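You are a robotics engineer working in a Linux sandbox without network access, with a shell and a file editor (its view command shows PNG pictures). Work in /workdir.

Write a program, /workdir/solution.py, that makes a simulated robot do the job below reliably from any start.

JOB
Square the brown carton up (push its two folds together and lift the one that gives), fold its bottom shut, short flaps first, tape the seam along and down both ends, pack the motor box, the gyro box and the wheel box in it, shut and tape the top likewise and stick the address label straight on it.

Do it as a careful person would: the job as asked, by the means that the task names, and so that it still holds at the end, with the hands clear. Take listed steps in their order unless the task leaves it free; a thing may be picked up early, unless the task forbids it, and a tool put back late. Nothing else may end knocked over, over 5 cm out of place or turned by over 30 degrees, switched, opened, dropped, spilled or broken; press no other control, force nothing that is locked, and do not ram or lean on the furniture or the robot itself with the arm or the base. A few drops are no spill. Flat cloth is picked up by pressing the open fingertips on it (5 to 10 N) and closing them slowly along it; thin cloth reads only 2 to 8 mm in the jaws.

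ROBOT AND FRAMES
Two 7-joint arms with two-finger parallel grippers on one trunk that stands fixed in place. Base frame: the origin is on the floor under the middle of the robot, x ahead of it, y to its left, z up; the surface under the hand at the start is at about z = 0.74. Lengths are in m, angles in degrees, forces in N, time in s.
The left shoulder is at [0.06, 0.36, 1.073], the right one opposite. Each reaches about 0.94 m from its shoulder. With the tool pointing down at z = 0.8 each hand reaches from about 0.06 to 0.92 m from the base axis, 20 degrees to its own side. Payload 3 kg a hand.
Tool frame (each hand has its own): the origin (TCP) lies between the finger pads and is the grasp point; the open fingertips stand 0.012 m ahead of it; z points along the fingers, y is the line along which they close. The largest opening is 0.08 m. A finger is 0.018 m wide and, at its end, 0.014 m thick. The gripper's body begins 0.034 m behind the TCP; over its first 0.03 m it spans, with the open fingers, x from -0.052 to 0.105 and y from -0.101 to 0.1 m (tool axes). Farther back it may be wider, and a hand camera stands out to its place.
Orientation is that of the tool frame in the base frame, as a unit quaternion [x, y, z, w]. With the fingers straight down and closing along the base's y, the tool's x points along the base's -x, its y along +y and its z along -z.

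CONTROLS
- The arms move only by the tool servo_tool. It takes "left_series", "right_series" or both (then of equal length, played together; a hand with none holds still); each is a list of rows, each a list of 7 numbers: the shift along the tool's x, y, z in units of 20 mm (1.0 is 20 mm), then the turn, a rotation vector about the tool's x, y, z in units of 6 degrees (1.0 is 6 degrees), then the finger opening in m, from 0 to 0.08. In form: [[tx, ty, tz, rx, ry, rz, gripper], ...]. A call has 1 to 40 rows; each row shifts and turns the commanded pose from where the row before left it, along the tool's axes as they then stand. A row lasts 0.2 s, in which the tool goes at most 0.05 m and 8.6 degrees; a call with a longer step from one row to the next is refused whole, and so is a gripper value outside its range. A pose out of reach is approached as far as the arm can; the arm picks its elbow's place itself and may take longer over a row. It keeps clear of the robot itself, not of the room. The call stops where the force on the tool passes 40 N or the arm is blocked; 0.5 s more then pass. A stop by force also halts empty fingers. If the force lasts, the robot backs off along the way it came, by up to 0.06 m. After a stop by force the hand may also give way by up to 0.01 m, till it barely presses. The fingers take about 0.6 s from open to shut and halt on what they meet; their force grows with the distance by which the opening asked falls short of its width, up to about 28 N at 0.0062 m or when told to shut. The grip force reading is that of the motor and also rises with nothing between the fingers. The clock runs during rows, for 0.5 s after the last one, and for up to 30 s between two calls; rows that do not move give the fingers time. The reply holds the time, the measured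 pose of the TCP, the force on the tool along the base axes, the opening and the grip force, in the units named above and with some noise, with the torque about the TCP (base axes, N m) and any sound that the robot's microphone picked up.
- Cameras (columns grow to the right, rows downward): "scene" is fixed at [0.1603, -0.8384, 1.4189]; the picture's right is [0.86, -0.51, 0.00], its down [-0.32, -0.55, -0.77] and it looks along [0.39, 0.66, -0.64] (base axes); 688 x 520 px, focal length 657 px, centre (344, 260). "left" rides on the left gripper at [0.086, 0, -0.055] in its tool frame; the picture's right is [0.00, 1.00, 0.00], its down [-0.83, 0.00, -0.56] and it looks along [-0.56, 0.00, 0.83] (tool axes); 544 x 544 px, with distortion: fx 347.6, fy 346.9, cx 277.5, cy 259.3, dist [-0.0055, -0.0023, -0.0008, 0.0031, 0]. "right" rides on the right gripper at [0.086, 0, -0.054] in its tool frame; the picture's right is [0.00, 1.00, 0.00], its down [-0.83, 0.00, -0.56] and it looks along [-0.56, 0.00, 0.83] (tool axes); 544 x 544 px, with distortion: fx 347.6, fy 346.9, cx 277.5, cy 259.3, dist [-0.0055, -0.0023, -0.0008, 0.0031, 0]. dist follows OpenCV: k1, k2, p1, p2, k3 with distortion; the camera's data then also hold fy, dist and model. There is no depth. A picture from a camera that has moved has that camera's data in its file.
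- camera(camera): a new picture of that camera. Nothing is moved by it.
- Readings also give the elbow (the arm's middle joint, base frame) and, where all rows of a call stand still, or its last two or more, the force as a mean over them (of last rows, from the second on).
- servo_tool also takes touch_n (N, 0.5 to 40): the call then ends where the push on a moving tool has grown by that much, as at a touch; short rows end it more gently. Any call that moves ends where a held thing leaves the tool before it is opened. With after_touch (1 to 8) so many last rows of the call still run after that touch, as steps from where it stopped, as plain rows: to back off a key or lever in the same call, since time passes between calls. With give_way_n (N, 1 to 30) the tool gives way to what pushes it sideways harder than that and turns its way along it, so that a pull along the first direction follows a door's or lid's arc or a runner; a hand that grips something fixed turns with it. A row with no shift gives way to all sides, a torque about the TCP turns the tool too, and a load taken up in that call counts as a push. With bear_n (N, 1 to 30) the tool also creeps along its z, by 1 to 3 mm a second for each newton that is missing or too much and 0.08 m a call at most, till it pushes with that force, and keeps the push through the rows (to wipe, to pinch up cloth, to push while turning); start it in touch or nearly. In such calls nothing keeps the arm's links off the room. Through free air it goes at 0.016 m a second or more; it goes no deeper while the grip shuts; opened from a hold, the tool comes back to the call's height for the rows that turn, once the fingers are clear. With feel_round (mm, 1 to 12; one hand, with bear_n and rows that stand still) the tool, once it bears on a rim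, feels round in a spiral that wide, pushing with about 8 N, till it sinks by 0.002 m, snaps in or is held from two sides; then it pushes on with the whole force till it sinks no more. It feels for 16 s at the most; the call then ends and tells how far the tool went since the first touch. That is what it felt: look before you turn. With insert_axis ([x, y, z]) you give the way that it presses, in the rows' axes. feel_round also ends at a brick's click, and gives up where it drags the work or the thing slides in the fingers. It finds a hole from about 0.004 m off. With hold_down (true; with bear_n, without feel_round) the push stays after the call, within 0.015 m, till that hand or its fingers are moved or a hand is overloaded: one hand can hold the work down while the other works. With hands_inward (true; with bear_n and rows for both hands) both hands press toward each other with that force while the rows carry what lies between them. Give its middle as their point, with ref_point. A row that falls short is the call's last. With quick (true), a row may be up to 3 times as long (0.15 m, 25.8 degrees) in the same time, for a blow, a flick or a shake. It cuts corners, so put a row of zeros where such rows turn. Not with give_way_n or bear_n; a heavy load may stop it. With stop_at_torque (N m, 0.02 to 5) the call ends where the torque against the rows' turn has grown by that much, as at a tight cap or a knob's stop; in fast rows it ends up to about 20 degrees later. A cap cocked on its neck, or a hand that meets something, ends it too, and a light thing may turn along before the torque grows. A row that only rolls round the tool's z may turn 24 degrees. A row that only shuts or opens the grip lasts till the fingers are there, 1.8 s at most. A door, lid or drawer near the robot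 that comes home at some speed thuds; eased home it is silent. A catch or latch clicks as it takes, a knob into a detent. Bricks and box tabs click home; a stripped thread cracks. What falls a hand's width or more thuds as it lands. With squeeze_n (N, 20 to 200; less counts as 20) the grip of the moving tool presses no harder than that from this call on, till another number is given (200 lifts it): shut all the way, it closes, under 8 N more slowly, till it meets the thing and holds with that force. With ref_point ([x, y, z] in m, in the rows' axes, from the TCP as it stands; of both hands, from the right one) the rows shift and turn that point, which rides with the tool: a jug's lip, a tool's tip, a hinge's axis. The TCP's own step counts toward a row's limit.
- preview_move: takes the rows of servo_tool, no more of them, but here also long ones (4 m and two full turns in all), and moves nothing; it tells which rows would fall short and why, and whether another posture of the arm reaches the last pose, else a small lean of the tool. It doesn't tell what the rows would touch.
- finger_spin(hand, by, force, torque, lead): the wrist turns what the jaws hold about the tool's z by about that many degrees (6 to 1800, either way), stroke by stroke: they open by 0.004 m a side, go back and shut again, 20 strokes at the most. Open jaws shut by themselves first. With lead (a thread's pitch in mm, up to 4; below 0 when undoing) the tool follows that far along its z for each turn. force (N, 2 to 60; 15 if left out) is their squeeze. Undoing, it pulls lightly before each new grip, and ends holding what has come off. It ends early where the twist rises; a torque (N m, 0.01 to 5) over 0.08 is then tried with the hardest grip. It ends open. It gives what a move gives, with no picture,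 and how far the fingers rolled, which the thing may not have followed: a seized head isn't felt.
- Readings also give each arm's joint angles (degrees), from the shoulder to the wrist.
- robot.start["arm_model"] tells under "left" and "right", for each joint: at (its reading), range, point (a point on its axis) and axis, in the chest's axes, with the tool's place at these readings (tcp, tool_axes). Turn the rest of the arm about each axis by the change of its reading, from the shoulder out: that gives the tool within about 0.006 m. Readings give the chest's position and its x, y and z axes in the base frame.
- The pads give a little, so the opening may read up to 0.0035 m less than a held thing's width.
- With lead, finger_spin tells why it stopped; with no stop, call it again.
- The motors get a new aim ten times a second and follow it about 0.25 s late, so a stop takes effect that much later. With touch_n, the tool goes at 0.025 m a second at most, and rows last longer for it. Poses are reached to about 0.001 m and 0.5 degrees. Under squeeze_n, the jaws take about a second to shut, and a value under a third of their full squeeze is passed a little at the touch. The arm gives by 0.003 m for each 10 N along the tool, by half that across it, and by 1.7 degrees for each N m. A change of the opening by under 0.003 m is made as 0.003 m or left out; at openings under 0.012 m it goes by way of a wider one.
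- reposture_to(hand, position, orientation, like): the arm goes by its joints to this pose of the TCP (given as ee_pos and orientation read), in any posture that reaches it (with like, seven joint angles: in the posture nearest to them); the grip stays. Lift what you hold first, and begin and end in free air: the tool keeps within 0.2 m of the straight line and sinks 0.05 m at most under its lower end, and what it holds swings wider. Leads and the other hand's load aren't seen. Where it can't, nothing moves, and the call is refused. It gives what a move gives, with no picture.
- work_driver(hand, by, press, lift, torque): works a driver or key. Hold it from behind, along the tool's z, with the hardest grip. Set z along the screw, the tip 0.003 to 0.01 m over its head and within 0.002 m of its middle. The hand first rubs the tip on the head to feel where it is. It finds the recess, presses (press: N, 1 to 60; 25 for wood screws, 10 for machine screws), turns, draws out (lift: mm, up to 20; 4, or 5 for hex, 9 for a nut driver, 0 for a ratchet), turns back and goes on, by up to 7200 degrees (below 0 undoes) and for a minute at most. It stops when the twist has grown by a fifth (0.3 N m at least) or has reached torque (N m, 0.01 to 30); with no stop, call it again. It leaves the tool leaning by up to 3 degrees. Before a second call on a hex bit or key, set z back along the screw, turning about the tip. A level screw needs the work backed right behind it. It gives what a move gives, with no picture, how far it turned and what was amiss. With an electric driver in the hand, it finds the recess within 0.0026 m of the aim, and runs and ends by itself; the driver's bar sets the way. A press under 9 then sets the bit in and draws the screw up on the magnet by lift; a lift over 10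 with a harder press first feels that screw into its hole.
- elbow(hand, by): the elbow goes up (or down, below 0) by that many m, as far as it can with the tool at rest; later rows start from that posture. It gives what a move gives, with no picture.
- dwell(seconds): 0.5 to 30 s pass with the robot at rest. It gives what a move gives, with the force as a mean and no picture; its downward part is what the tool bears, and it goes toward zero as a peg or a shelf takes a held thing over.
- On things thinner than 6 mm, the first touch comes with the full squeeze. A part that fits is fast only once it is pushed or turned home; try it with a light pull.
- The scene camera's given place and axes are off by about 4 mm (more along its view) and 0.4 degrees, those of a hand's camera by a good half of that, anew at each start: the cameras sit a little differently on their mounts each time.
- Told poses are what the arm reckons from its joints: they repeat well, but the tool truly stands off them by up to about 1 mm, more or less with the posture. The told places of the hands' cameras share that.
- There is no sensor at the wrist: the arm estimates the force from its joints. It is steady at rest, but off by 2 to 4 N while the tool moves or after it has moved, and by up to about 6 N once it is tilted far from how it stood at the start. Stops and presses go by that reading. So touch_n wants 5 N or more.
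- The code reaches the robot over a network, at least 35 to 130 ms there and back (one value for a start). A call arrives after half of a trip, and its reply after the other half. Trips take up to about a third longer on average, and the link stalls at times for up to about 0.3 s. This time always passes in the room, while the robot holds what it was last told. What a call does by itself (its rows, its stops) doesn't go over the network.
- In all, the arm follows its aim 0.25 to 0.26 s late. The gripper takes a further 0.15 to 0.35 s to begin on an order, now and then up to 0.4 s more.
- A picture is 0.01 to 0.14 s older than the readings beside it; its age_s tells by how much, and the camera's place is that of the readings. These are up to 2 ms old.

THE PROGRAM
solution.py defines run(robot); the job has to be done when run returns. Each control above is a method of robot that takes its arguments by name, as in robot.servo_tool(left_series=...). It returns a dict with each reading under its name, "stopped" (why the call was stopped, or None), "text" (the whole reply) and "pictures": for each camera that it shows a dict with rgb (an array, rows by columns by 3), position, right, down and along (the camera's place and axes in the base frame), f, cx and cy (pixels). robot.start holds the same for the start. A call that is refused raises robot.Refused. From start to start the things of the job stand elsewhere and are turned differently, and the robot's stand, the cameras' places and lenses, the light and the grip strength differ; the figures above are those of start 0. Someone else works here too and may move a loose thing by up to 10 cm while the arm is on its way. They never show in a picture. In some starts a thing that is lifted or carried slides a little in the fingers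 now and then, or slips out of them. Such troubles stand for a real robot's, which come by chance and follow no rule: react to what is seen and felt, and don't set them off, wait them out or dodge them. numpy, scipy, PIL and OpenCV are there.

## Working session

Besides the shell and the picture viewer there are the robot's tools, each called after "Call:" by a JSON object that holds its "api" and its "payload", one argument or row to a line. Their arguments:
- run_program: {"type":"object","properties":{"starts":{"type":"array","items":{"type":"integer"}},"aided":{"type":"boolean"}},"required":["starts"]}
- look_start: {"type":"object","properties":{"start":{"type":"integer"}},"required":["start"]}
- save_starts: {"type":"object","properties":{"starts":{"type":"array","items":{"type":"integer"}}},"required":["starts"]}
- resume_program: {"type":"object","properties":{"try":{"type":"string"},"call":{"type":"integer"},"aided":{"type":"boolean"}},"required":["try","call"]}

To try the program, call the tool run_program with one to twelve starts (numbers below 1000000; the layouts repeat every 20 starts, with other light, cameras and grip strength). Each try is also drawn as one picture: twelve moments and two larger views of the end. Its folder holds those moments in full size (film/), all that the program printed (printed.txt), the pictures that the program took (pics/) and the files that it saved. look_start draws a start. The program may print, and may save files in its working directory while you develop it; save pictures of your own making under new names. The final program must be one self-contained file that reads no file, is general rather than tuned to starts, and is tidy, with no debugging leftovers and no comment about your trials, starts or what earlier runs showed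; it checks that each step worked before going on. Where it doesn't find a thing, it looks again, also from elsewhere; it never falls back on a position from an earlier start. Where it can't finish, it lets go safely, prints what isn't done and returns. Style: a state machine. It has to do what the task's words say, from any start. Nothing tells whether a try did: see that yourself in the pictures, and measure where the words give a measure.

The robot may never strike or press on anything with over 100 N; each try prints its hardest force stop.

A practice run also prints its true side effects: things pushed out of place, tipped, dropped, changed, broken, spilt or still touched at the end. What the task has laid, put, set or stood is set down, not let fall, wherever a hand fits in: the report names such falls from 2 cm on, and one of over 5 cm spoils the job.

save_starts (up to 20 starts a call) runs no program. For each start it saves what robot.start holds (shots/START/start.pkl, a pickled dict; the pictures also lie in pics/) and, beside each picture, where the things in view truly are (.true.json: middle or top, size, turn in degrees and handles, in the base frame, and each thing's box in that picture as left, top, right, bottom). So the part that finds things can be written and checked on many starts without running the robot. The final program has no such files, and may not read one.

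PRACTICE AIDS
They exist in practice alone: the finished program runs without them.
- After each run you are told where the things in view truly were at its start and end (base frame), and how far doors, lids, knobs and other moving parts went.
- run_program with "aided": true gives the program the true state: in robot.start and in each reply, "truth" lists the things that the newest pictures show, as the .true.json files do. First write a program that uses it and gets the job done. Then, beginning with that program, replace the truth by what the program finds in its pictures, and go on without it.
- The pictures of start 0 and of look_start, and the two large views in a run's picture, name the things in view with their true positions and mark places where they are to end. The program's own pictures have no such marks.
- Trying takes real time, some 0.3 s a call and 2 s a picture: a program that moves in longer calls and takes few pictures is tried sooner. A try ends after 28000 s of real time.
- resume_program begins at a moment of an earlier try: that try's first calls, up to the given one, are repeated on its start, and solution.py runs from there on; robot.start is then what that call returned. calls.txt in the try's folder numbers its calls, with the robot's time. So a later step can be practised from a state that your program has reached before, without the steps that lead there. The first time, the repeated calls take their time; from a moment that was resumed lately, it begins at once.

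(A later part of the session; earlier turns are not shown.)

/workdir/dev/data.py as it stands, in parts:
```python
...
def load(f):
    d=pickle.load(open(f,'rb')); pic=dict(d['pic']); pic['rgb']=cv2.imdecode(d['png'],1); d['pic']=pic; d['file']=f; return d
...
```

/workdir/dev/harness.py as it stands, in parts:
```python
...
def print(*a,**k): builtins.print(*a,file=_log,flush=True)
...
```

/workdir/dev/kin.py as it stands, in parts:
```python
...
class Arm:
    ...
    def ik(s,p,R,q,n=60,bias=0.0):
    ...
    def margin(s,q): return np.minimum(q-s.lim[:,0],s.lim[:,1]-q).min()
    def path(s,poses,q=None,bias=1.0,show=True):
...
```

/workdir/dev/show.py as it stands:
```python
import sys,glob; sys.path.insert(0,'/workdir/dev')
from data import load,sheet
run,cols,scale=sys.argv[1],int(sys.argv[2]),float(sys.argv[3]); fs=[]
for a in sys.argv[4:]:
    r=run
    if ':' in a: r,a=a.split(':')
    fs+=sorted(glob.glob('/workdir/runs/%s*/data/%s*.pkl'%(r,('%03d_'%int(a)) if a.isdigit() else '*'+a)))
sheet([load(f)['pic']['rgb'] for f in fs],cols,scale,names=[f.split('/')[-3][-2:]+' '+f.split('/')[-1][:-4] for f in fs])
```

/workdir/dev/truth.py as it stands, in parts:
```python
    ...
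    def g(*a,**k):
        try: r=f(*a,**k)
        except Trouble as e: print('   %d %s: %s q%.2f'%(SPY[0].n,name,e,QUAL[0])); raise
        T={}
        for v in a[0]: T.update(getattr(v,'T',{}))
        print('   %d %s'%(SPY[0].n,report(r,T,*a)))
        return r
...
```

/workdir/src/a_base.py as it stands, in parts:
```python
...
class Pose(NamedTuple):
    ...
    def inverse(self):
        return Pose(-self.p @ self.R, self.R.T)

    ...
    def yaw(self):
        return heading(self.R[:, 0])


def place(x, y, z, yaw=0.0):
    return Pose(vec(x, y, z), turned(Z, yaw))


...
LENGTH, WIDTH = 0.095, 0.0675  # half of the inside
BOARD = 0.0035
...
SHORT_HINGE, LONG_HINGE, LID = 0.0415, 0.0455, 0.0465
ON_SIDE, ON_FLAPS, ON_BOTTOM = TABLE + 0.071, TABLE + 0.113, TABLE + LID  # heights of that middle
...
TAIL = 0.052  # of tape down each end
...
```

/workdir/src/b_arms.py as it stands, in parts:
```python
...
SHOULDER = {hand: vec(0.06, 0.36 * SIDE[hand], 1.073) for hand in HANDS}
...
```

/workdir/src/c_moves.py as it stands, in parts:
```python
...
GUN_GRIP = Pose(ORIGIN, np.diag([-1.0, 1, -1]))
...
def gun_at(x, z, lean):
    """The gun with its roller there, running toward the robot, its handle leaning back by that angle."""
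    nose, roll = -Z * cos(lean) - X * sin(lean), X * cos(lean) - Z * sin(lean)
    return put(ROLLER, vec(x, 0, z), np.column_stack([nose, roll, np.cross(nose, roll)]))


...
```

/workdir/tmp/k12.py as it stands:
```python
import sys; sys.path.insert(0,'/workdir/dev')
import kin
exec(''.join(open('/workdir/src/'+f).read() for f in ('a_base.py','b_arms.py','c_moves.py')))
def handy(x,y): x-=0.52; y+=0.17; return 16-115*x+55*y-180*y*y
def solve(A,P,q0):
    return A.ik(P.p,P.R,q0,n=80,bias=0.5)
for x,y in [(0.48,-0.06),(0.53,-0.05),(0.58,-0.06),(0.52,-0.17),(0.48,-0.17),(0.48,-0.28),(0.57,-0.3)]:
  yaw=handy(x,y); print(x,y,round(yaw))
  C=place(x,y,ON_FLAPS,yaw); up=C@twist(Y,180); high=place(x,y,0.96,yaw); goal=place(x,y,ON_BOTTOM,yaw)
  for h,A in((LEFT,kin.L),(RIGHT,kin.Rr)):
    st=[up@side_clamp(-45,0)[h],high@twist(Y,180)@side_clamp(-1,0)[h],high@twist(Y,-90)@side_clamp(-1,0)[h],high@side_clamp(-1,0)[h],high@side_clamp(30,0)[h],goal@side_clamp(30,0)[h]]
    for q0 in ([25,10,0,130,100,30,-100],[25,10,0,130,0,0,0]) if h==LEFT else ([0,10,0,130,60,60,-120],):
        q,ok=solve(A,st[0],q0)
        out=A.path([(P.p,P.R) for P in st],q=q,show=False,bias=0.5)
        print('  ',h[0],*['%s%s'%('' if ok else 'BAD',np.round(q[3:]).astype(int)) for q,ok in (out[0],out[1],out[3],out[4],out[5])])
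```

```bash
cd /workdir; ls -t dev tmp | head -90 | tr '\n' ' '; echo; wc -l dev/*.py; cat dev/kin.py 2>/dev/null | head -80; cat dev/scene.py dev/lay.py
```

```text
tmp: m.png t2.py t1.py crop.py tp.py wb.py g.py k13.py k12.py f6.py f5.py f4.py k11.py v3.py c1.py m2.py m3.py m1.py v2.py f3.py f2.py f1.py v1.py p1.py k10.py h.py p2.py k9.py k8.py k7.py map.py k6.py k5.py k4.py k3.pkl k3.py f_job_keep.py k1.py k2.py m2.png g3.png g2.png g1.png g0.png  dev: stop truth.py extra.py harness.py env.py bias show.py from.sh tails.sh build.sh logs.sh ctruth.py data.py x5.py scene.py lay.py x4.py dry.py x3.py x2.py x1.py e16.py base1.py e15.py lib0.py e14.py e13.py e12.py e11.py e10.py e9.py e8.py e7.py e6.py kin.py e5.py last.sh e4.py maps.py e3.py e2.py vis.py mont.py 
  120 dev/base1.py
   15 dev/ctruth.py
   10 dev/data.py
   17 dev/dry.py
   21 dev/e1.py
   70 dev/e10.py
   90 dev/e11.py
  114 dev/e12.py
  136 dev/e13.py
  138 dev/e14.py
  132 dev/e15.py
   21 dev/e16.py
   28 dev/e2.py
   32 dev/e3.py
   29 dev/e4.py
   22 dev/e5.py
   38 dev/e6.py
   23 dev/e7.py
   13 dev/e8.py
   17 dev/e9.py
   36 dev/env.py
    0 dev/extra.py
   76 dev/harness.py
   56 dev/kin.py
    9 dev/lay.py
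  145 dev/lib0.py
   14 dev/maps.py
   14 dev/mont.py
   12 dev/scene.py
    8 dev/show.py
   79 dev/truth.py
   39 dev/vis.py
   25 dev/x1.py
   40 dev/x2.py
   42 dev/x3.py
   20 dev/x4.py
   15 dev/x5.py
 1716 total
import pickle,numpy as np,math
from scipy.spatial.transform import Rotation as Rot
np.set_printoptions(suppress=True,precision=3,linewidth=200)
_M=pickle.load(open('/workdir/shots/0/start.pkl','rb'))['arm_model']
CH=np.array([0,0,1.073])
def V(*a): return np.array(a,float)
def unit(v): v=np.asarray(v,float); return v/np.linalg.norm(v)
def rod(a,t):
    K=np.array([[0,-a[2],a[1]],[a[2],0,-a[0]],[-a[1],a[0],0]]); return np.eye(3)+math.sin(t)*K+(1-math.cos(t))*K@K
def rot(a,d): return rod(unit(a),math.radians(d))
def frame(z, x=None, y=None):
    z=unit(z)
    if x is not None:
        x=np.asarray(x,float); x=unit(x-z*(x@z)); y=np.cross(z,x)
    else:
        y=np.asarray(y,float); y=unit(y-z*(y@z)); x=np.cross(y,z)
    return np.column_stack([x,y,z])
X,Y,Z=np.eye(3); DOWN=frame(-Z,x=-X)
class Arm:
    def __init__(s,h):
        m=_M[h]; s.at=np.array(m['at']); s.lim=np.array(m['range']); s.P=np.array(m['point'])+CH; s.A=np.array([unit(a) for a in m['axis']])
        s.tcp=np.array(m['tcp'])+CH; s.R=Rot.from_matrix(np.array(m['tool_axes']).T).as_matrix(); s.h=h
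        s.home=V(10,0,0,130,0,55,10)
    def fk(s,q):
        R=np.eye(3); t=np.zeros(3); P=[];A=[]
        for i in range(7):
            P.append(R@s.P[i]+t); A.append(R@s.A[i])
            r=rod(s.A[i],math.radians(q[i]-s.at[i])); t=R@(s.P[i]-r@s.P[i])+t; R=R@r
        return R@s.tcp+t,R@s.R,np.array(P),np.array(A)
    def ik(s,p,R,q,n=60,bias=0.0):
        q=np.array(q,float)
        for it in range(n):
            pp,RR,P,A=s.fk(q); e=np.r_[p-pp,0.2*Rot.from_matrix(R@RR.T).as_rotvec()]
            if np.linalg.norm(e)<2e-4 and (bias==0 or it>25): return q,True
            J=np.vstack([np.cross(A,pp-P).T,0.2*A.T]); Ji=J.T@np.linalg.inv(J@J.T+1e-4*np.eye(6))
            dq=np.degrees(Ji@e)
            if bias:
                mid=s.lim.mean(1); half=(s.lim[:,1]-s.lim[:,0])/2; u=(q-mid)/half
                dq+=(np.eye(7)-Ji@J)@(-bias*(u**5*60+ (q-s.home)/half*np.array([1,.3,2,.3,.3,.3,0])*3)) *(it<22)
            dq*=min(1,15/max(1e-9,abs(dq).max())); q=np.clip(q+dq,s.lim[:,0]+1,s.lim[:,1]-1)
        return q,np.linalg.norm(e)<1e-3
    def margin(s,q): return np.minimum(q-s.lim[:,0],s.lim[:,1]-q).min()
    def path(s,poses,q=None,bias=1.0,show=True):
        q=s.home if q is None else q; out=[]; p0,R0=s.fk(q)[:2]
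        for p,R in poses:
            w=Rot.from_matrix(R0.T@R).as_rotvec(); n=int(max(np.linalg.norm(p-p0)/0.04,np.degrees(np.linalg.norm(w))/10))+1; good=True
            for k in range(1,n+1):
                q,ok=s.ik(p0+(p-p0)*k/n,R0@Rot.from_rotvec(w*k/n).as_matrix(),q,bias=bias); good&=ok
            p0,R0=p,R; out.append((q,ok))
            if show:
                P=s.fk(q)[2]; print(s.h[0],'ok ' if good else ('end' if ok else 'BAD'),np.round(q).astype(int),'m%3d'%s.margin(q),'elb',P[3].round(2),'wr',P[4].round(2))
        return out
    def capsules(s,q):
        p,R,P,A=s.fk(q)
        return [(P[0],P[2],0.065),(P[2],P[3],0.065),(P[3],P[4],0.065),(P[4],P[6]-R[:,2]*0.107,0.06),(P[6]-R[:,2]*0.14,P[6]-R[:,2]*0.03,0.05)]
L=Arm('left'); Rr=Arm('right')
import sys; sys.path.insert(0,'/workdir/dev')
from lay import truth
LEAF={0:0.69,2:0.82,4:0.88,5:0.82,6:0.777}
def scene(s):
    T=truth(s); d={}
    C=T['C']; d['flat']=place(*C['centre'][:2],TABLE,C['yaw'])@place(0.066,0,0)
    G=T['red tape gun']; d['gun']=place(*G['centre'][:2],GUN_HEIGHT,G['yaw'])@place(-0.0523,-0.0173,0)
    d['boxes']={n:place(*T[n]['centre'],T[n]['yaw']) for n in BOXES}
    L=T['address label']; d['label']=place(*L['centre'][:2],0.815,L['yaw']+90)
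    P=T.get('new propeller'); d['front']=P['centre'][0]-0.2 if P else 0.40; d['left']=P['centre'][1]+0.815 if P else 0.2
    d['leaf']=T['carton leaflet']['centre'][0]-0.0965 if 'carton leaflet' in T else LEAF[s]
    return d
import pickle,glob,numpy as np
def truth(s):
    T={}
    for f in sorted(glob.glob('/workdir/runs/04[678]_start%d/data/*.pkl'%(20+s))): T.update(pickle.load(open(f,'rb'))['T'])
    return T
if __name__=='__main__':
    for s in range(20):
        T=truth(s); f=lambda n:('%5.2f %5.2f %4.0f'%(*T[n]['centre'][:2],T[n]['yaw']) if n in T else '       -        ')
        print('%2d'%s,'|'.join(f(n) for n in('C','label feeder','red tape gun','carton leaflet','new propeller')))
```

```bash
cd /workdir; cat tmp/p1.py; echo -----; cat tmp/p2.py; echo ----; cat tmp/map.py; echo; echo ----; cat tmp/k13.py | head -40; python3 dev/lay.py; ls runs/*/ck_*make_room* | awk -F/ '{print $2}' | uniq | tr '\n' ' '
```

```text
exec(open('/workdir/tmp/map.py').read().split("if __name__")[0]); exec(open('/workdir/src/e_room.py').read())
import time
from multiprocessing import Pool
def room(d): return Room(d['front'],d['left'],d['leaf'],d['gun'],d['label']@place(0.038,0,0),dict(d['boxes']))
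def dots(im,P,c):
    for q in px(P): cv2.circle(im,tuple(q),1,c,-1)
def cl(R,P): return 1e3*R.clearance(P,also=R.box_blocks())[0]
def one(s):
    d=scene(s); R=room(d); t=time.time(); im=draw(d,s); out='%2d'%s; flat=d['flat']
    for it in range(5):
        sq=R.place_to_square(flat,True); tip=R.place_to_tip(sq.way[-1]@place(-0.03,0,0),True); st=R.place_to_stand(True); bb=R.bench('bottom',True); bt=R.bench('top',True)
        keep=underside(*[p.points for p in(sq,tip,st,bb,bt)])
        bad=[n for n,b in zip(R.boxes,R.box_blocks()) if min(b.clearance(np.vstack([p.points for p in(tip,st,bb,bt)]))[0],R.grasp(n,bt.way[0])[1]+0.002)<SCANT or b.clearance(sq.points)[0]<min(SCANT,b.clearance(level(flat)(footprint(FLAT_LENGTH,FLAT_WIDTH)))[0]-0.002)]
        if not bad: break
        n=bad[0]; way,touch,op=R.shift_of(n,bt.way[0],keep,[Block(flat,(FLAT_LENGTH,FLAT_WIDTH),0.011)])
        R.boxes[n]=way[-1]; h=BOXES[n]/2; rect(im,way[-1],-h[0],h[0],-h[1],h[1],(0,0,0),1); cv2.arrowedLine(im,px(way[0].p),px(way[-1].p),(0,0,0),1)
        out+=' %s(%.0fmm,%.0f)'%(n[0],1e3*np.linalg.norm(way[1].p-way[0].p),way[0].angle_to(way[1]))
    out=out.ljust(45)
    for nm,p in(('sq',sq),('tip',tip),('st',st),('bb',bb),('bt',bt)): out+='|%s %.2f %.2f %4.0f c%2.0f '%(nm,*p.way[-1].p[:2],p.way[-1].yaw,cl(R,p.points))
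    out+='| g '+' '.join('%.0f'%(1e3*R.grasp(n,bt.way[0])[1]) for n in BOXES)+' %.0fs'%(time.time()-t)
    rect(im,sq.way[-1],-FLAT_LENGTH,FLAT_LENGTH,-FLAT_WIDTH,FLAT_WIDTH,(0,0,0),1); rect(im,bt.way[0],-0.1,0.1,-0.07,0.07,(200,0,200),1)
    return out,im
if __name__=='__main__':
  res=Pool(2).map(one,range(20)); ims=[r[1] for r in res]; print('\n'.join(r[0] for r in res))
  cv2.imwrite('/workdir/tmp/m.png',np.vstack([np.hstack(ims[i:i+4]) for i in range(0,20,4)]))
-----
exec(open("/workdir/tmp/p1.py").read().rsplit("if __name__",1)[0])
I=place(0,0,0)
def gun_points():
    return np.vstack([ROLL+rim(0.055,24)+z*Z for z in(-0.029,0.029)]+[ROLLER+rim(0.012,8),frame_points((-0.101,-0.011,-0.014),(0.03,0.011,0.014),0.03),GUN_GRIP(hand_points(0.022))])
def sheet(hx,hy):
    return np.stack(np.meshgrid(np.linspace(-hx,hx,int(hx/0.008)+2),np.linspace(-hy,hy,int(hy/0.008)+2),[TABLE]),-1).reshape(-1,3)
def bench_dislike(x,y,yaw):
    best=16-115*(x-0.52)+55*(y+0.17)-180*(y+0.17)**2
    return 0.0015*np.maximum(np.abs(yaw-best)-2,0)+0.03*np.hypot(x-0.52,y+0.17)+0.3*np.maximum(0.475-x,0)
LEAN=15
def gunfar(z): return place(0,0,z)(gun_at(LENGTH+BOARD+0.02,LID-TAIL,LEAN)(gun_points()))
tube=place(0,0,TABLE+0.071)
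pick=underside(sheet(0.1,0.112),swept(tube,[tube_clamp(0),tube_clamp(0.02)],0.03))
stood=place(0,0,ON_FLAPS)@twist(X,-90)
drop=underside(sheet(0.11,0.08),rim(0.125)+TABLE*Z,swept(stood,[tube_clamp(0),tube_clamp(0.02)],0.03))
bottom=underside(sheet(0.11,0.08),gunfar(ON_FLAPS),swept(place(0,0,ON_FLAPS)@twist(Y,180),[side_clamp(-45,0),side_clamp(-45,0.02)],0.06))
T=place(0,0,ON_BOTTOM)
top=underside(sheet(0.1,0.072),gunfar(ON_BOTTOM),swept(T,[side_clamp(30,0),side_clamp(30,0.015)],0.06),swept(T,[on_long_flaps(-75),in_long_flaps(-85)],0.06),
   swept(T@place(0,0.0355,LID),[{0:on_label(-0.03,0.02,52)},{0:on_label(-0.07,0.03,52)}],0.01))
xs,ys=np.arange(0.45,0.585,0.01),np.arange(-0.31,-0.045,0.01)
ims=[]
for s in range(20):
    d=scene(s); R=room(d); out='%2d'%s; im=draw(d,s)
    for nm,body,yaws,dis,col in(('pick',pick,[-92],lambda x,y,w:0.03*np.hypot(x-0.52,y+0.17),None),('drop',drop,[-92],lambda x,y,w:0.03*np.hypot(x-0.52,y+0.17),(0,120,0)),('bot',bottom,range(-6,28,3),bench_dislike,None),('top',top,range(-6,28,3),bench_dislike,(200,0,200))):
        for but in((),BOXES):
            P,c=R.places(body,sheet(0.1,0.08),xs,ys,yaws,dis,R.blocks(but))[0]
            out+=' | %s %.2f %.2f %3d %3.0f'%(nm,*P.p[:2],P.yaw,1e3*c) if not but else ' (%2.0f)'%(1e3*c)
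            if col and not but: Q=P(body); dots(im,Q[Q[:,2]<TABLE+0.08],col)
    print(out); ims.append(im)
cv2.imwrite('/workdir/tmp/m.png',np.vstack([np.hstack(ims[i:i+4]) for i in range(0,20,4)]))
----
src=''.join(open('/workdir/src/'+f).read() for f in ('a_base.py','b_arms.py','c_moves.py')); exec(src); exec(open('/workdir/dev/scene.py').read())
S=400
def px(P): P=np.asarray(P); return np.stack([(0.35-P[...,1])*S,(0.95-P[...,0])*S],-1).round().astype(np.int32)
def rect(im,F,x0,x1,y0,y1,c,t=-1):
    q=px(F([[x0,y0,0],[x1,y0,0],[x1,y1,0],[x0,y1,0]])); cv2.fillPoly(im,[q],c) if t<0 else cv2.polylines(im,[q],True,c,t)
def draw(d,s):
    im=np.full((300,400,3),90,np.uint8); I=place(0,0,0)
    rect(im,I,d['front'],1,-1,d['left'],(235,235,235)); rect(im,I,d['leaf'],1,-1,0,(170,170,170))
    for y in np.arange(-0.6,0.4,0.1): cv2.line(im,px([0.2,y,0]),px([1,y,0]),(200,200,200),1)
    for x in np.arange(0.3,1,0.1): cv2.line(im,px([x,-1,0]),px([x,1,0]),(200,200,200),1)
    rect(im,d['flat'],-FLAT_LENGTH,FLAT_LENGTH,-FLAT_WIDTH,FLAT_WIDTH,(90,150,200)); cv2.arrowedLine(im,px(d['flat'].p),px(d['flat'](0.1*X)),(0,0,0),1)
    g=d['gun']; rect(im,g,-0.101,0.03,-0.011,0.011,(0,0,200)); cv2.circle(im,px(g(ROLL)),int(0.055*S),(0,120,230),-1); cv2.circle(im,px(g(ROLLER)),int(0.012*S),(0,0,0),-1)
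    for (n,b),c in zip(d['boxes'].items(),((200,80,0),(0,150,0),(0,100,255))): h=BOXES[n]/2; rect(im,b,-h[0],h[0],-h[1],h[1],c)
    rect(im,d['label'],-0.021,0.097,-0.06,0.06,(40,40,40)); rect(im,d['label'],-0.045,0.045,-0.03,0.03,(255,255,255))
    cv2.drawMarker(im,px([0.5,0,0]),(0,0,255),0,8)
    cv2.putText(im,str(s),(4,16),0,0.6,(0,255,255),2); return im
if __name__=='__main__':
    ims=[draw(scene(s),s) for s in range(20)]
    cv2.imwrite('/workdir/tmp/m.png',np.vstack([np.hstack(ims[i:i+4]) for i in range(0,20,4)]))

----
exec(open('tmp/k12.py').read().split('for x,y in')[0])
A=kin.L
for x,y in [(0.48,-0.06),(0.58,-0.06),(0.52,-0.17),(0.48,-0.28),(0.57,-0.3)]:
  yaw=handy(x,y); up=place(x,y,ON_FLAPS,yaw)@twist(Y,180)
  for like in ([45,15,0,130,90,30,-125],[65,20,-20,125,90,35,-115]):
    P=up.shifted(0.16*Z)@side_clamp(-45,0.04)[LEFT]; q,ok=A.ik(P.p,P.R,like,n=80); P=up@side_clamp(-45,0)[LEFT]; (q2,ok2),=A.path([(P.p,P.R)],q=q,bias=0,show=False)
    print(x,y,ok,np.round(q).astype(int),A.fk(q)[2][3].round(2),ok2,np.round(q2).astype(int))
 0  0.48 -0.25 -110| 0.61 -0.05  -88| 0.54 -0.53   -4|       -        | 0.45 -0.71    0
 1  0.47 -0.27   -1| 0.63 -0.07  -91| 0.54 -0.55   10| 0.83 -0.25  -90| 0.45 -0.71    0
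 2  0.54 -0.10  -80| 0.74  0.00 -102| 0.57 -0.39   18|       -        | 0.55 -0.56    0
 3  0.41 -0.20 -111| 0.59 -0.02 -116| 0.44 -0.50   -7| 0.80 -0.24  -85| 0.45 -0.66    0
 4  0.57 -0.23    3| 0.78  0.01 -113| 0.67 -0.45   16|       -        |       -        
 5  0.52 -0.07  -90| 0.69  0.13  -90| 0.55 -0.43    2|       -        | 0.55 -0.56    0
 6  0.50 -0.11  -95| 0.66  0.13  -59| 0.59 -0.45   -9|       -        | 0.50 -0.56    0
 7  0.48 -0.15  -34| 0.65  0.17  -90| 0.51 -0.44    9| 0.86 -0.27  -88| 0.50 -0.56    0
 8  0.57 -0.17  -94| 0.72  0.06  -82| 0.59 -0.51   13| 0.92 -0.29  -93| 0.55 -0.66    0
 9  0.39 -0.06  -82| 0.61  0.17 -115| 0.54 -0.34    1| 0.81 -0.07  -90| 0.45 -0.51    0
10  0.54 -0.15 -100| 0.61  0.08  -78| 0.49 -0.45   12| 0.78 -0.23  -90| 0.45 -0.61    0
11  0.42 -0.12  -90| 0.58  0.08  -90| 0.45 -0.48    2| 0.82 -0.21  -90| 0.45 -0.61    0
12  0.40 -0.15  -94| 0.66  0.04  -94| 0.55 -0.48   -9| 0.88 -0.26  -91| 0.50 -0.61    0
13  0.52 -0.19 -117| 0.62  0.04 -103| 0.49 -0.52   -9| 0.80 -0.32  -92| 0.45 -0.66    0
14  0.45 -0.05 -111| 0.59  0.21  -53| 0.47 -0.36   -7| 0.79 -0.15  -86| 0.45 -0.51    0
15  0.33 -0.10  -88| 0.60  0.13  -72| 0.45 -0.43   -7| 0.79 -0.20  -81| 0.45 -0.56    0
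16  0.47 -0.19   -1| 0.65  0.09 -107| 0.53 -0.42   -6| 0.85 -0.23  -90| 0.50 -0.56    0
17  0.57 -0.14  -89| 0.73  0.04 -107| 0.55 -0.43  -11| 0.91 -0.29  -92| 0.55 -0.66    0
18  0.50 -0.19 -116| 0.67  0.01  -68| 0.56 -0.51   -2| 0.88 -0.26  -90| 0.50 -0.66    0
19  0.49 -0.16  -22| 0.59  0.04 -109| 0.55 -0.42   18| 0.87 -0.12  -85| 0.50 -0.56    0
051_start20 051_start23 051_start26 051_start29 055_start20 055_start21 055_start22 055_start23 055_start24 055_start29 056_start20 056_start21 056_start22 056_start23 056_start24 056_start29 058_start20 058_start22 058_start24 058_start29 059_start20 059_start22 059_start29 062_start40 062_start41 062_start42 062_start43 065_start40 065_start42 065_start43 065_start44 074_start40 074_start42 074_start43 074_start44 
```

```bash
cd /workdir; cat tmp/k12.py | head -30; cat > tmp/k20.py <<'EOF'
exec(open('/workdir/dev/env.py').read())
import kin
A=kin.Rr; A.lim=A.lim.copy().astype(float); A.lim[3]=[6,200]
end,top=LENGTH+BOARD,LID
def run_(x,y,yaw,z,near=-55,show=False,T=None):
    C=place(x,y,z,yaw)
    st=[(end+0.025,top-TAIL,15),(end,top+0.01,15),(0.02,top+0.007,15),(-0.03,top+0.007,-10),(-end+0.025,top+0.0055,-38),(-end-0.013,top,near),(-end-0.008,top-TAIL,near),(-end-0.008,top-TAIL-0.004,near+10),(-end-0.036,top-TAIL,near+10),(-end-0.036,top+0.05,0.6*(near+10))]
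    P=[C@gun_at(*s)@GUN_GRIP for s in st]
    q,ok=A.ik(P[0].p,P[0].R,[-25,15,10,110,72,111,55],n=80)
    out=A.path([(p.p,p.R) for p in P],q=q,bias=1.0,show=show)
    return out,P
if __name__=='__main__':
  for c in ((0.554,-0.168,-3,ON_FLAPS),(0.481,-0.135,8,ON_BOTTOM),(0.554,-0.172,10,ON_FLAPS),(0.509,-0.101,15,ON_FLAPS),(0.488,-0.231,10,ON_FLAPS)):
    out,P=run_(*c); print(c,[int(q[3]) for q,ok in out],np.round(out[6][0]),[round(float(np.linalg.norm(p(-0.21*Z)-SHOULDER[RIGHT])),3) for p in P[4:]])
EOF
python3 tmp/k20.py; grep -A3 'hand fell short' runs/074_start44/log.txt | tail -1
```

```text
import sys; sys.path.insert(0,'/workdir/dev')
import kin
exec(''.join(open('/workdir/src/'+f).read() for f in ('a_base.py','b_arms.py','c_moves.py')))
def handy(x,y): x-=0.52; y+=0.17; return 16-115*x+55*y-180*y*y
def solve(A,P,q0):
    return A.ik(P.p,P.R,q0,n=80,bias=0.5)
for x,y in [(0.48,-0.06),(0.53,-0.05),(0.58,-0.06),(0.52,-0.17),(0.48,-0.17),(0.48,-0.28),(0.57,-0.3)]:
  yaw=handy(x,y); print(x,y,round(yaw))
  C=place(x,y,ON_FLAPS,yaw); up=C@twist(Y,180); high=place(x,y,0.96,yaw); goal=place(x,y,ON_BOTTOM,yaw)
  for h,A in((LEFT,kin.L),(RIGHT,kin.Rr)):
    st=[up@side_clamp(-45,0)[h],high@twist(Y,180)@side_clamp(-1,0)[h],high@twist(Y,-90)@side_clamp(-1,0)[h],high@side_clamp(-1,0)[h],high@side_clamp(30,0)[h],goal@side_clamp(30,0)[h]]
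    for q0 in ([25,10,0,130,100,30,-100],[25,10,0,130,0,0,0]) if h==LEFT else ([0,10,0,130,60,60,-120],):
        q,ok=solve(A,st[0],q0)
        out=A.path([(P.p,P.R) for P in st],q=q,show=False,bias=0.5)
        print('  ',h[0],*['%s%s'%('' if ok else 'BAD',np.round(q[3:]).astype(int)) for q,ok in (out[0],out[1],out[3],out[4],out[5])])
(0.554, -0.168, -3, 0.853) [87, 95, 113, 139, 163, 178, 175, 171, 176, 166] [ 14. -16. -15. 175.  91.  85. -35.] [0.316, 0.235, 0.252, 0.272, 0.244, 0.297]
(0.481, -0.135, 8, 0.7865) [94, 102, 119, 145, 167, 180, 174, 172, 176, 173] [  1.   2.  -5. 174.  78.  91. -52.] [0.292, 0.226, 0.258, 0.269, 0.244, 0.259]
(0.554, -0.172, 10, 0.853) [73, 82, 102, 129, 153, 167, 164, 161, 165, 156] [ -5.  -6.  -9. 165.  67.  98. -35.] [0.369, 0.292, 0.307, 0.326, 0.3, 0.35]
(0.509, -0.101, 15, 0.853) [81, 89, 108, 134, 158, 172, 169, 166, 171, 161] [  3. -11.  -6. 170.  73.  95. -35.] [0.342, 0.263, 0.279, 0.299, 0.271, 0.323]
(0.488, -0.231, 10, 0.853) [93, 99, 116, 140, 161, 172, 170, 168, 171, 163] [-21. -12. -11. 171.  49. 102. -38.] [0.319, 0.251, 0.267, 0.282, 0.259, 0.303]
      r [  7 -30  -7 174  90  85 -16] elbow [-0.03 -0.38  1.39]
```

```bash
cd /workdir; cat > tmp/k21.py <<'EOF'
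exec(open('/workdir/tmp/k20.py').read().split("if __name__")[0])
A.lim[3]=[6,174]
def dist(x,y,yaw,z,st): return np.linalg.norm((place(x,y,z,yaw)@gun_at(*st)@GUN_GRIP)(-0.21*Z)-SHOULDER[RIGHT])
for z in (ON_FLAPS,ON_BOTTOM):
  print('z',z,' min yaw(0.28) / handy / max yaw')
  for x in (0.58,0.55,0.52,0.49,0.46):
    row=[]
    for y in (-0.05,-0.11,-0.17,-0.23,-0.29):
        lo=min([w for w in range(-15,45) if dist(x,y,w,z,(-end-0.013,top,-55))>0.28] or [99])
        hi=None
        for w in range(40,-10,-4):
            P=place(x,y,z,w)@gun_at(end+0.03,top-TAIL,15)@GUN_GRIP; q,ok=A.ik(P.p,P.R,[-25,25,10,90,72,111,55],n=80,bias=1.0)
            if ok and A.margin(q)>6 and q[3]>30: hi=w; break
        row.append('%3d/%3d/%3s'%(lo,16-115*(x-.52)+55*(y+.17)-180*(y+.17)**2,hi))
    print(x,*row,sep='   ')
EOF
python3 tmp/k21.py; python3 - <<'EOF'
exec(open('/workdir/dev/env.py').read())
import kin; print(kin.Rr.lim.tolist())
EOF
```

```text
z 0.853  min yaw(0.28) / handy / max yaw
0.58   -15/ 13/ 16     3/ 11/ 20     3/  9/ 20     0/  5/ 20    -4/  0/ 20
0.55     8/ 16/ 24    10/ 15/ 28     9/ 12/ 32     6/  8/ 36     1/  3/ 36
0.52    16/ 20/ 36    17/ 18/ 40    15/ 16/ 40    11/ 12/ 40     5/  6/ 40
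0.49    23/ 23/ 40    22/ 22/ 40    20/ 19/ 40    15/ 15/ 40     9/ 10/ 40
0.46    29/ 26/ 40    28/ 25/ 40    25/ 22/ 40    20/ 18/ 40    13/ 13/ 40
z 0.7865  min yaw(0.28) / handy / max yaw
0.58   -15/ 13/ 12    -4/ 11/ 16    -2/  9/ 20    -4/  5/ 20    -8/  0/ 16
0.55     2/ 16/ 24     6/ 15/ 28     5/ 12/ 32     2/  8/ 32    -2/  3/ 32
0.52    12/ 20/ 32    13/ 18/ 40    11/ 16/ 40     8/ 12/ 40     2/  6/ 40
0.49    19/ 23/ 40    19/ 22/ 40    17/ 19/ 40    12/ 15/ 40     7/ 10/ 40
0.46    25/ 26/ 40    25/ 25/ 40    22/ 22/ 40    17/ 18/ 40    10/ 13/ 40
[[-164.0, 164.0], [-99.0, 99.0], [-164.0, 164.0], [6.0, 174.0], [-164.0, 164.0], [-33.0, 179.0], [-209.0, 119.0]]
```

```bash
cd /workdir; python3 - <<'EOF'
exec(open('/workdir/dev/env.py').read())
for r in ('074_start43','074_start42','074_start40','074_start44','065_start43'):
  for f in sorted(glob.glob('/workdir/runs/%s/data/*.pkl'%r)):
    if any(k in f for k in('_tape_right','put_gun')) and 'check' not in f:
        d=load(f); T=d['T']; g=T.get('red tape gun',{}); H=Pose(*d['hand'])
        print(r,f.split('/')[-1][:-4],np.round(1e3*H.inverse()(g['centre']),1),np.round(1e3*H.inverse()(g['handles'][0]),1),d['gap'])
EOF
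sed -n '/== take_gun/,$p' runs/065_start43/log.txt | cut -c1-250; sed -n '165,176p' runs/074_start43/calls.txt | tr '\n' ';'; python3 dev/show.py 074_start43 3 0.8 168 171 074_start42:129; grep -ri 'slid\|slip' runs/074_start43/printed.txt runs/065_start43/printed.txt | head
```

```text
074_start43 168_tape_right [-50.6  17.2   0.3] [43.  -0.5  0.3] 0.0218
074_start43 171_tape_right [-51.1  17.6   3.9] [42.2 -0.1 -3.6] 0.0218
074_start42 126_tape_right [-51.8  17.6   0.1] [41.9  0.7  0.2] 0.0219
074_start42 129_tape_right [-52.1  17.1   0.3] [41.3 -0.5  0.4] 0.0219
074_start42 153_put_gun_back_right [-52.3  17.2   0. ] [41.5  0.5 -0.6] 0.0219
074_start42 292_tape_right [-52.1  17.6   0.4] [41.2  0.3  0.3] 0.0219
074_start42 295_tape_right [-51.9  17.    1.2] [41.4 -0.5  0.4] 0.0219
074_start40 146_tape_right [-51.   17.4  -0.1] [42.1  0.4  0.3] 0.0219
074_start40 149_tape_right [-51.1  16.5   0.7] [42.4 -0.2  1. ] 0.0219
074_start40 175_put_gun_back_right [-52.9  17.3   0.6] [41.2  0.4  0.2] 0.0219
074_start44 138_tape_right [-53.3  17.8  -0.3] [40.8  0.3 -0.3] 0.022
074_start44 141_tape_right [-51.5  17.1   1.3] [42.   0.2  1.4] 0.022
== take_gun call 119 t=262
   122 carton at 0.517 -0.205 12 flaps 58 72 54 54 (94 91 51 51) err   2.2   1.7   1.3 sh 87.1 q0.92
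   125 tape gun at 0.385 -0.509 -7 err   1.4   1.0  -0.1 q0.94
   127 tape gun at 0.385 -0.510 -7 err   2.0   0.5   0.0 q0.88
   STOP 130 stopped in row 3 (right hand): the held thing left the tool; the commanded pose is now the measured one
take_gun: a thing has slipped out of the fingers
  133 t=283  l[0.460 -0.222 0.917] F[-1 0 6] g60.1 j4=109| r[0.384 -0.509 0.819] F[-0 0 -0] g0.0 j4=163|  bbf=86.1 fbf=87 lbf=93.9 lw=87.1 rbf=91.2 | C [0.505, -0.138, 0.853] yaw -169.0 tilt 90
      l [ 45  30   9 109 -47  16  56] elbow [0.21 0.19 1.31]
      r [-23   4  -2 163   0  12 -18] elbow [ 0.16 -0.4   1.38]
end 133 282.6 not done: ['tape the bottom', 'pack the motor box', 'pack the gyro box', 'pack the wheel box', 'fold the top shut', 'tape the top', 'stick the label on']
165 346.9 s servo_tool;166 348.4 s servo_tool;167 349.5 s dwell;168 349.5 s camera;169 354.7 s servo_tool;170 357.4 s servo_tool;171 357.4 s camera;172 361.6 s servo_tool;173 363.0 s servo_tool;174 363.9 s servo_tool;175 365.3 s servo_tool;176 366.6 s servo_tool;
```

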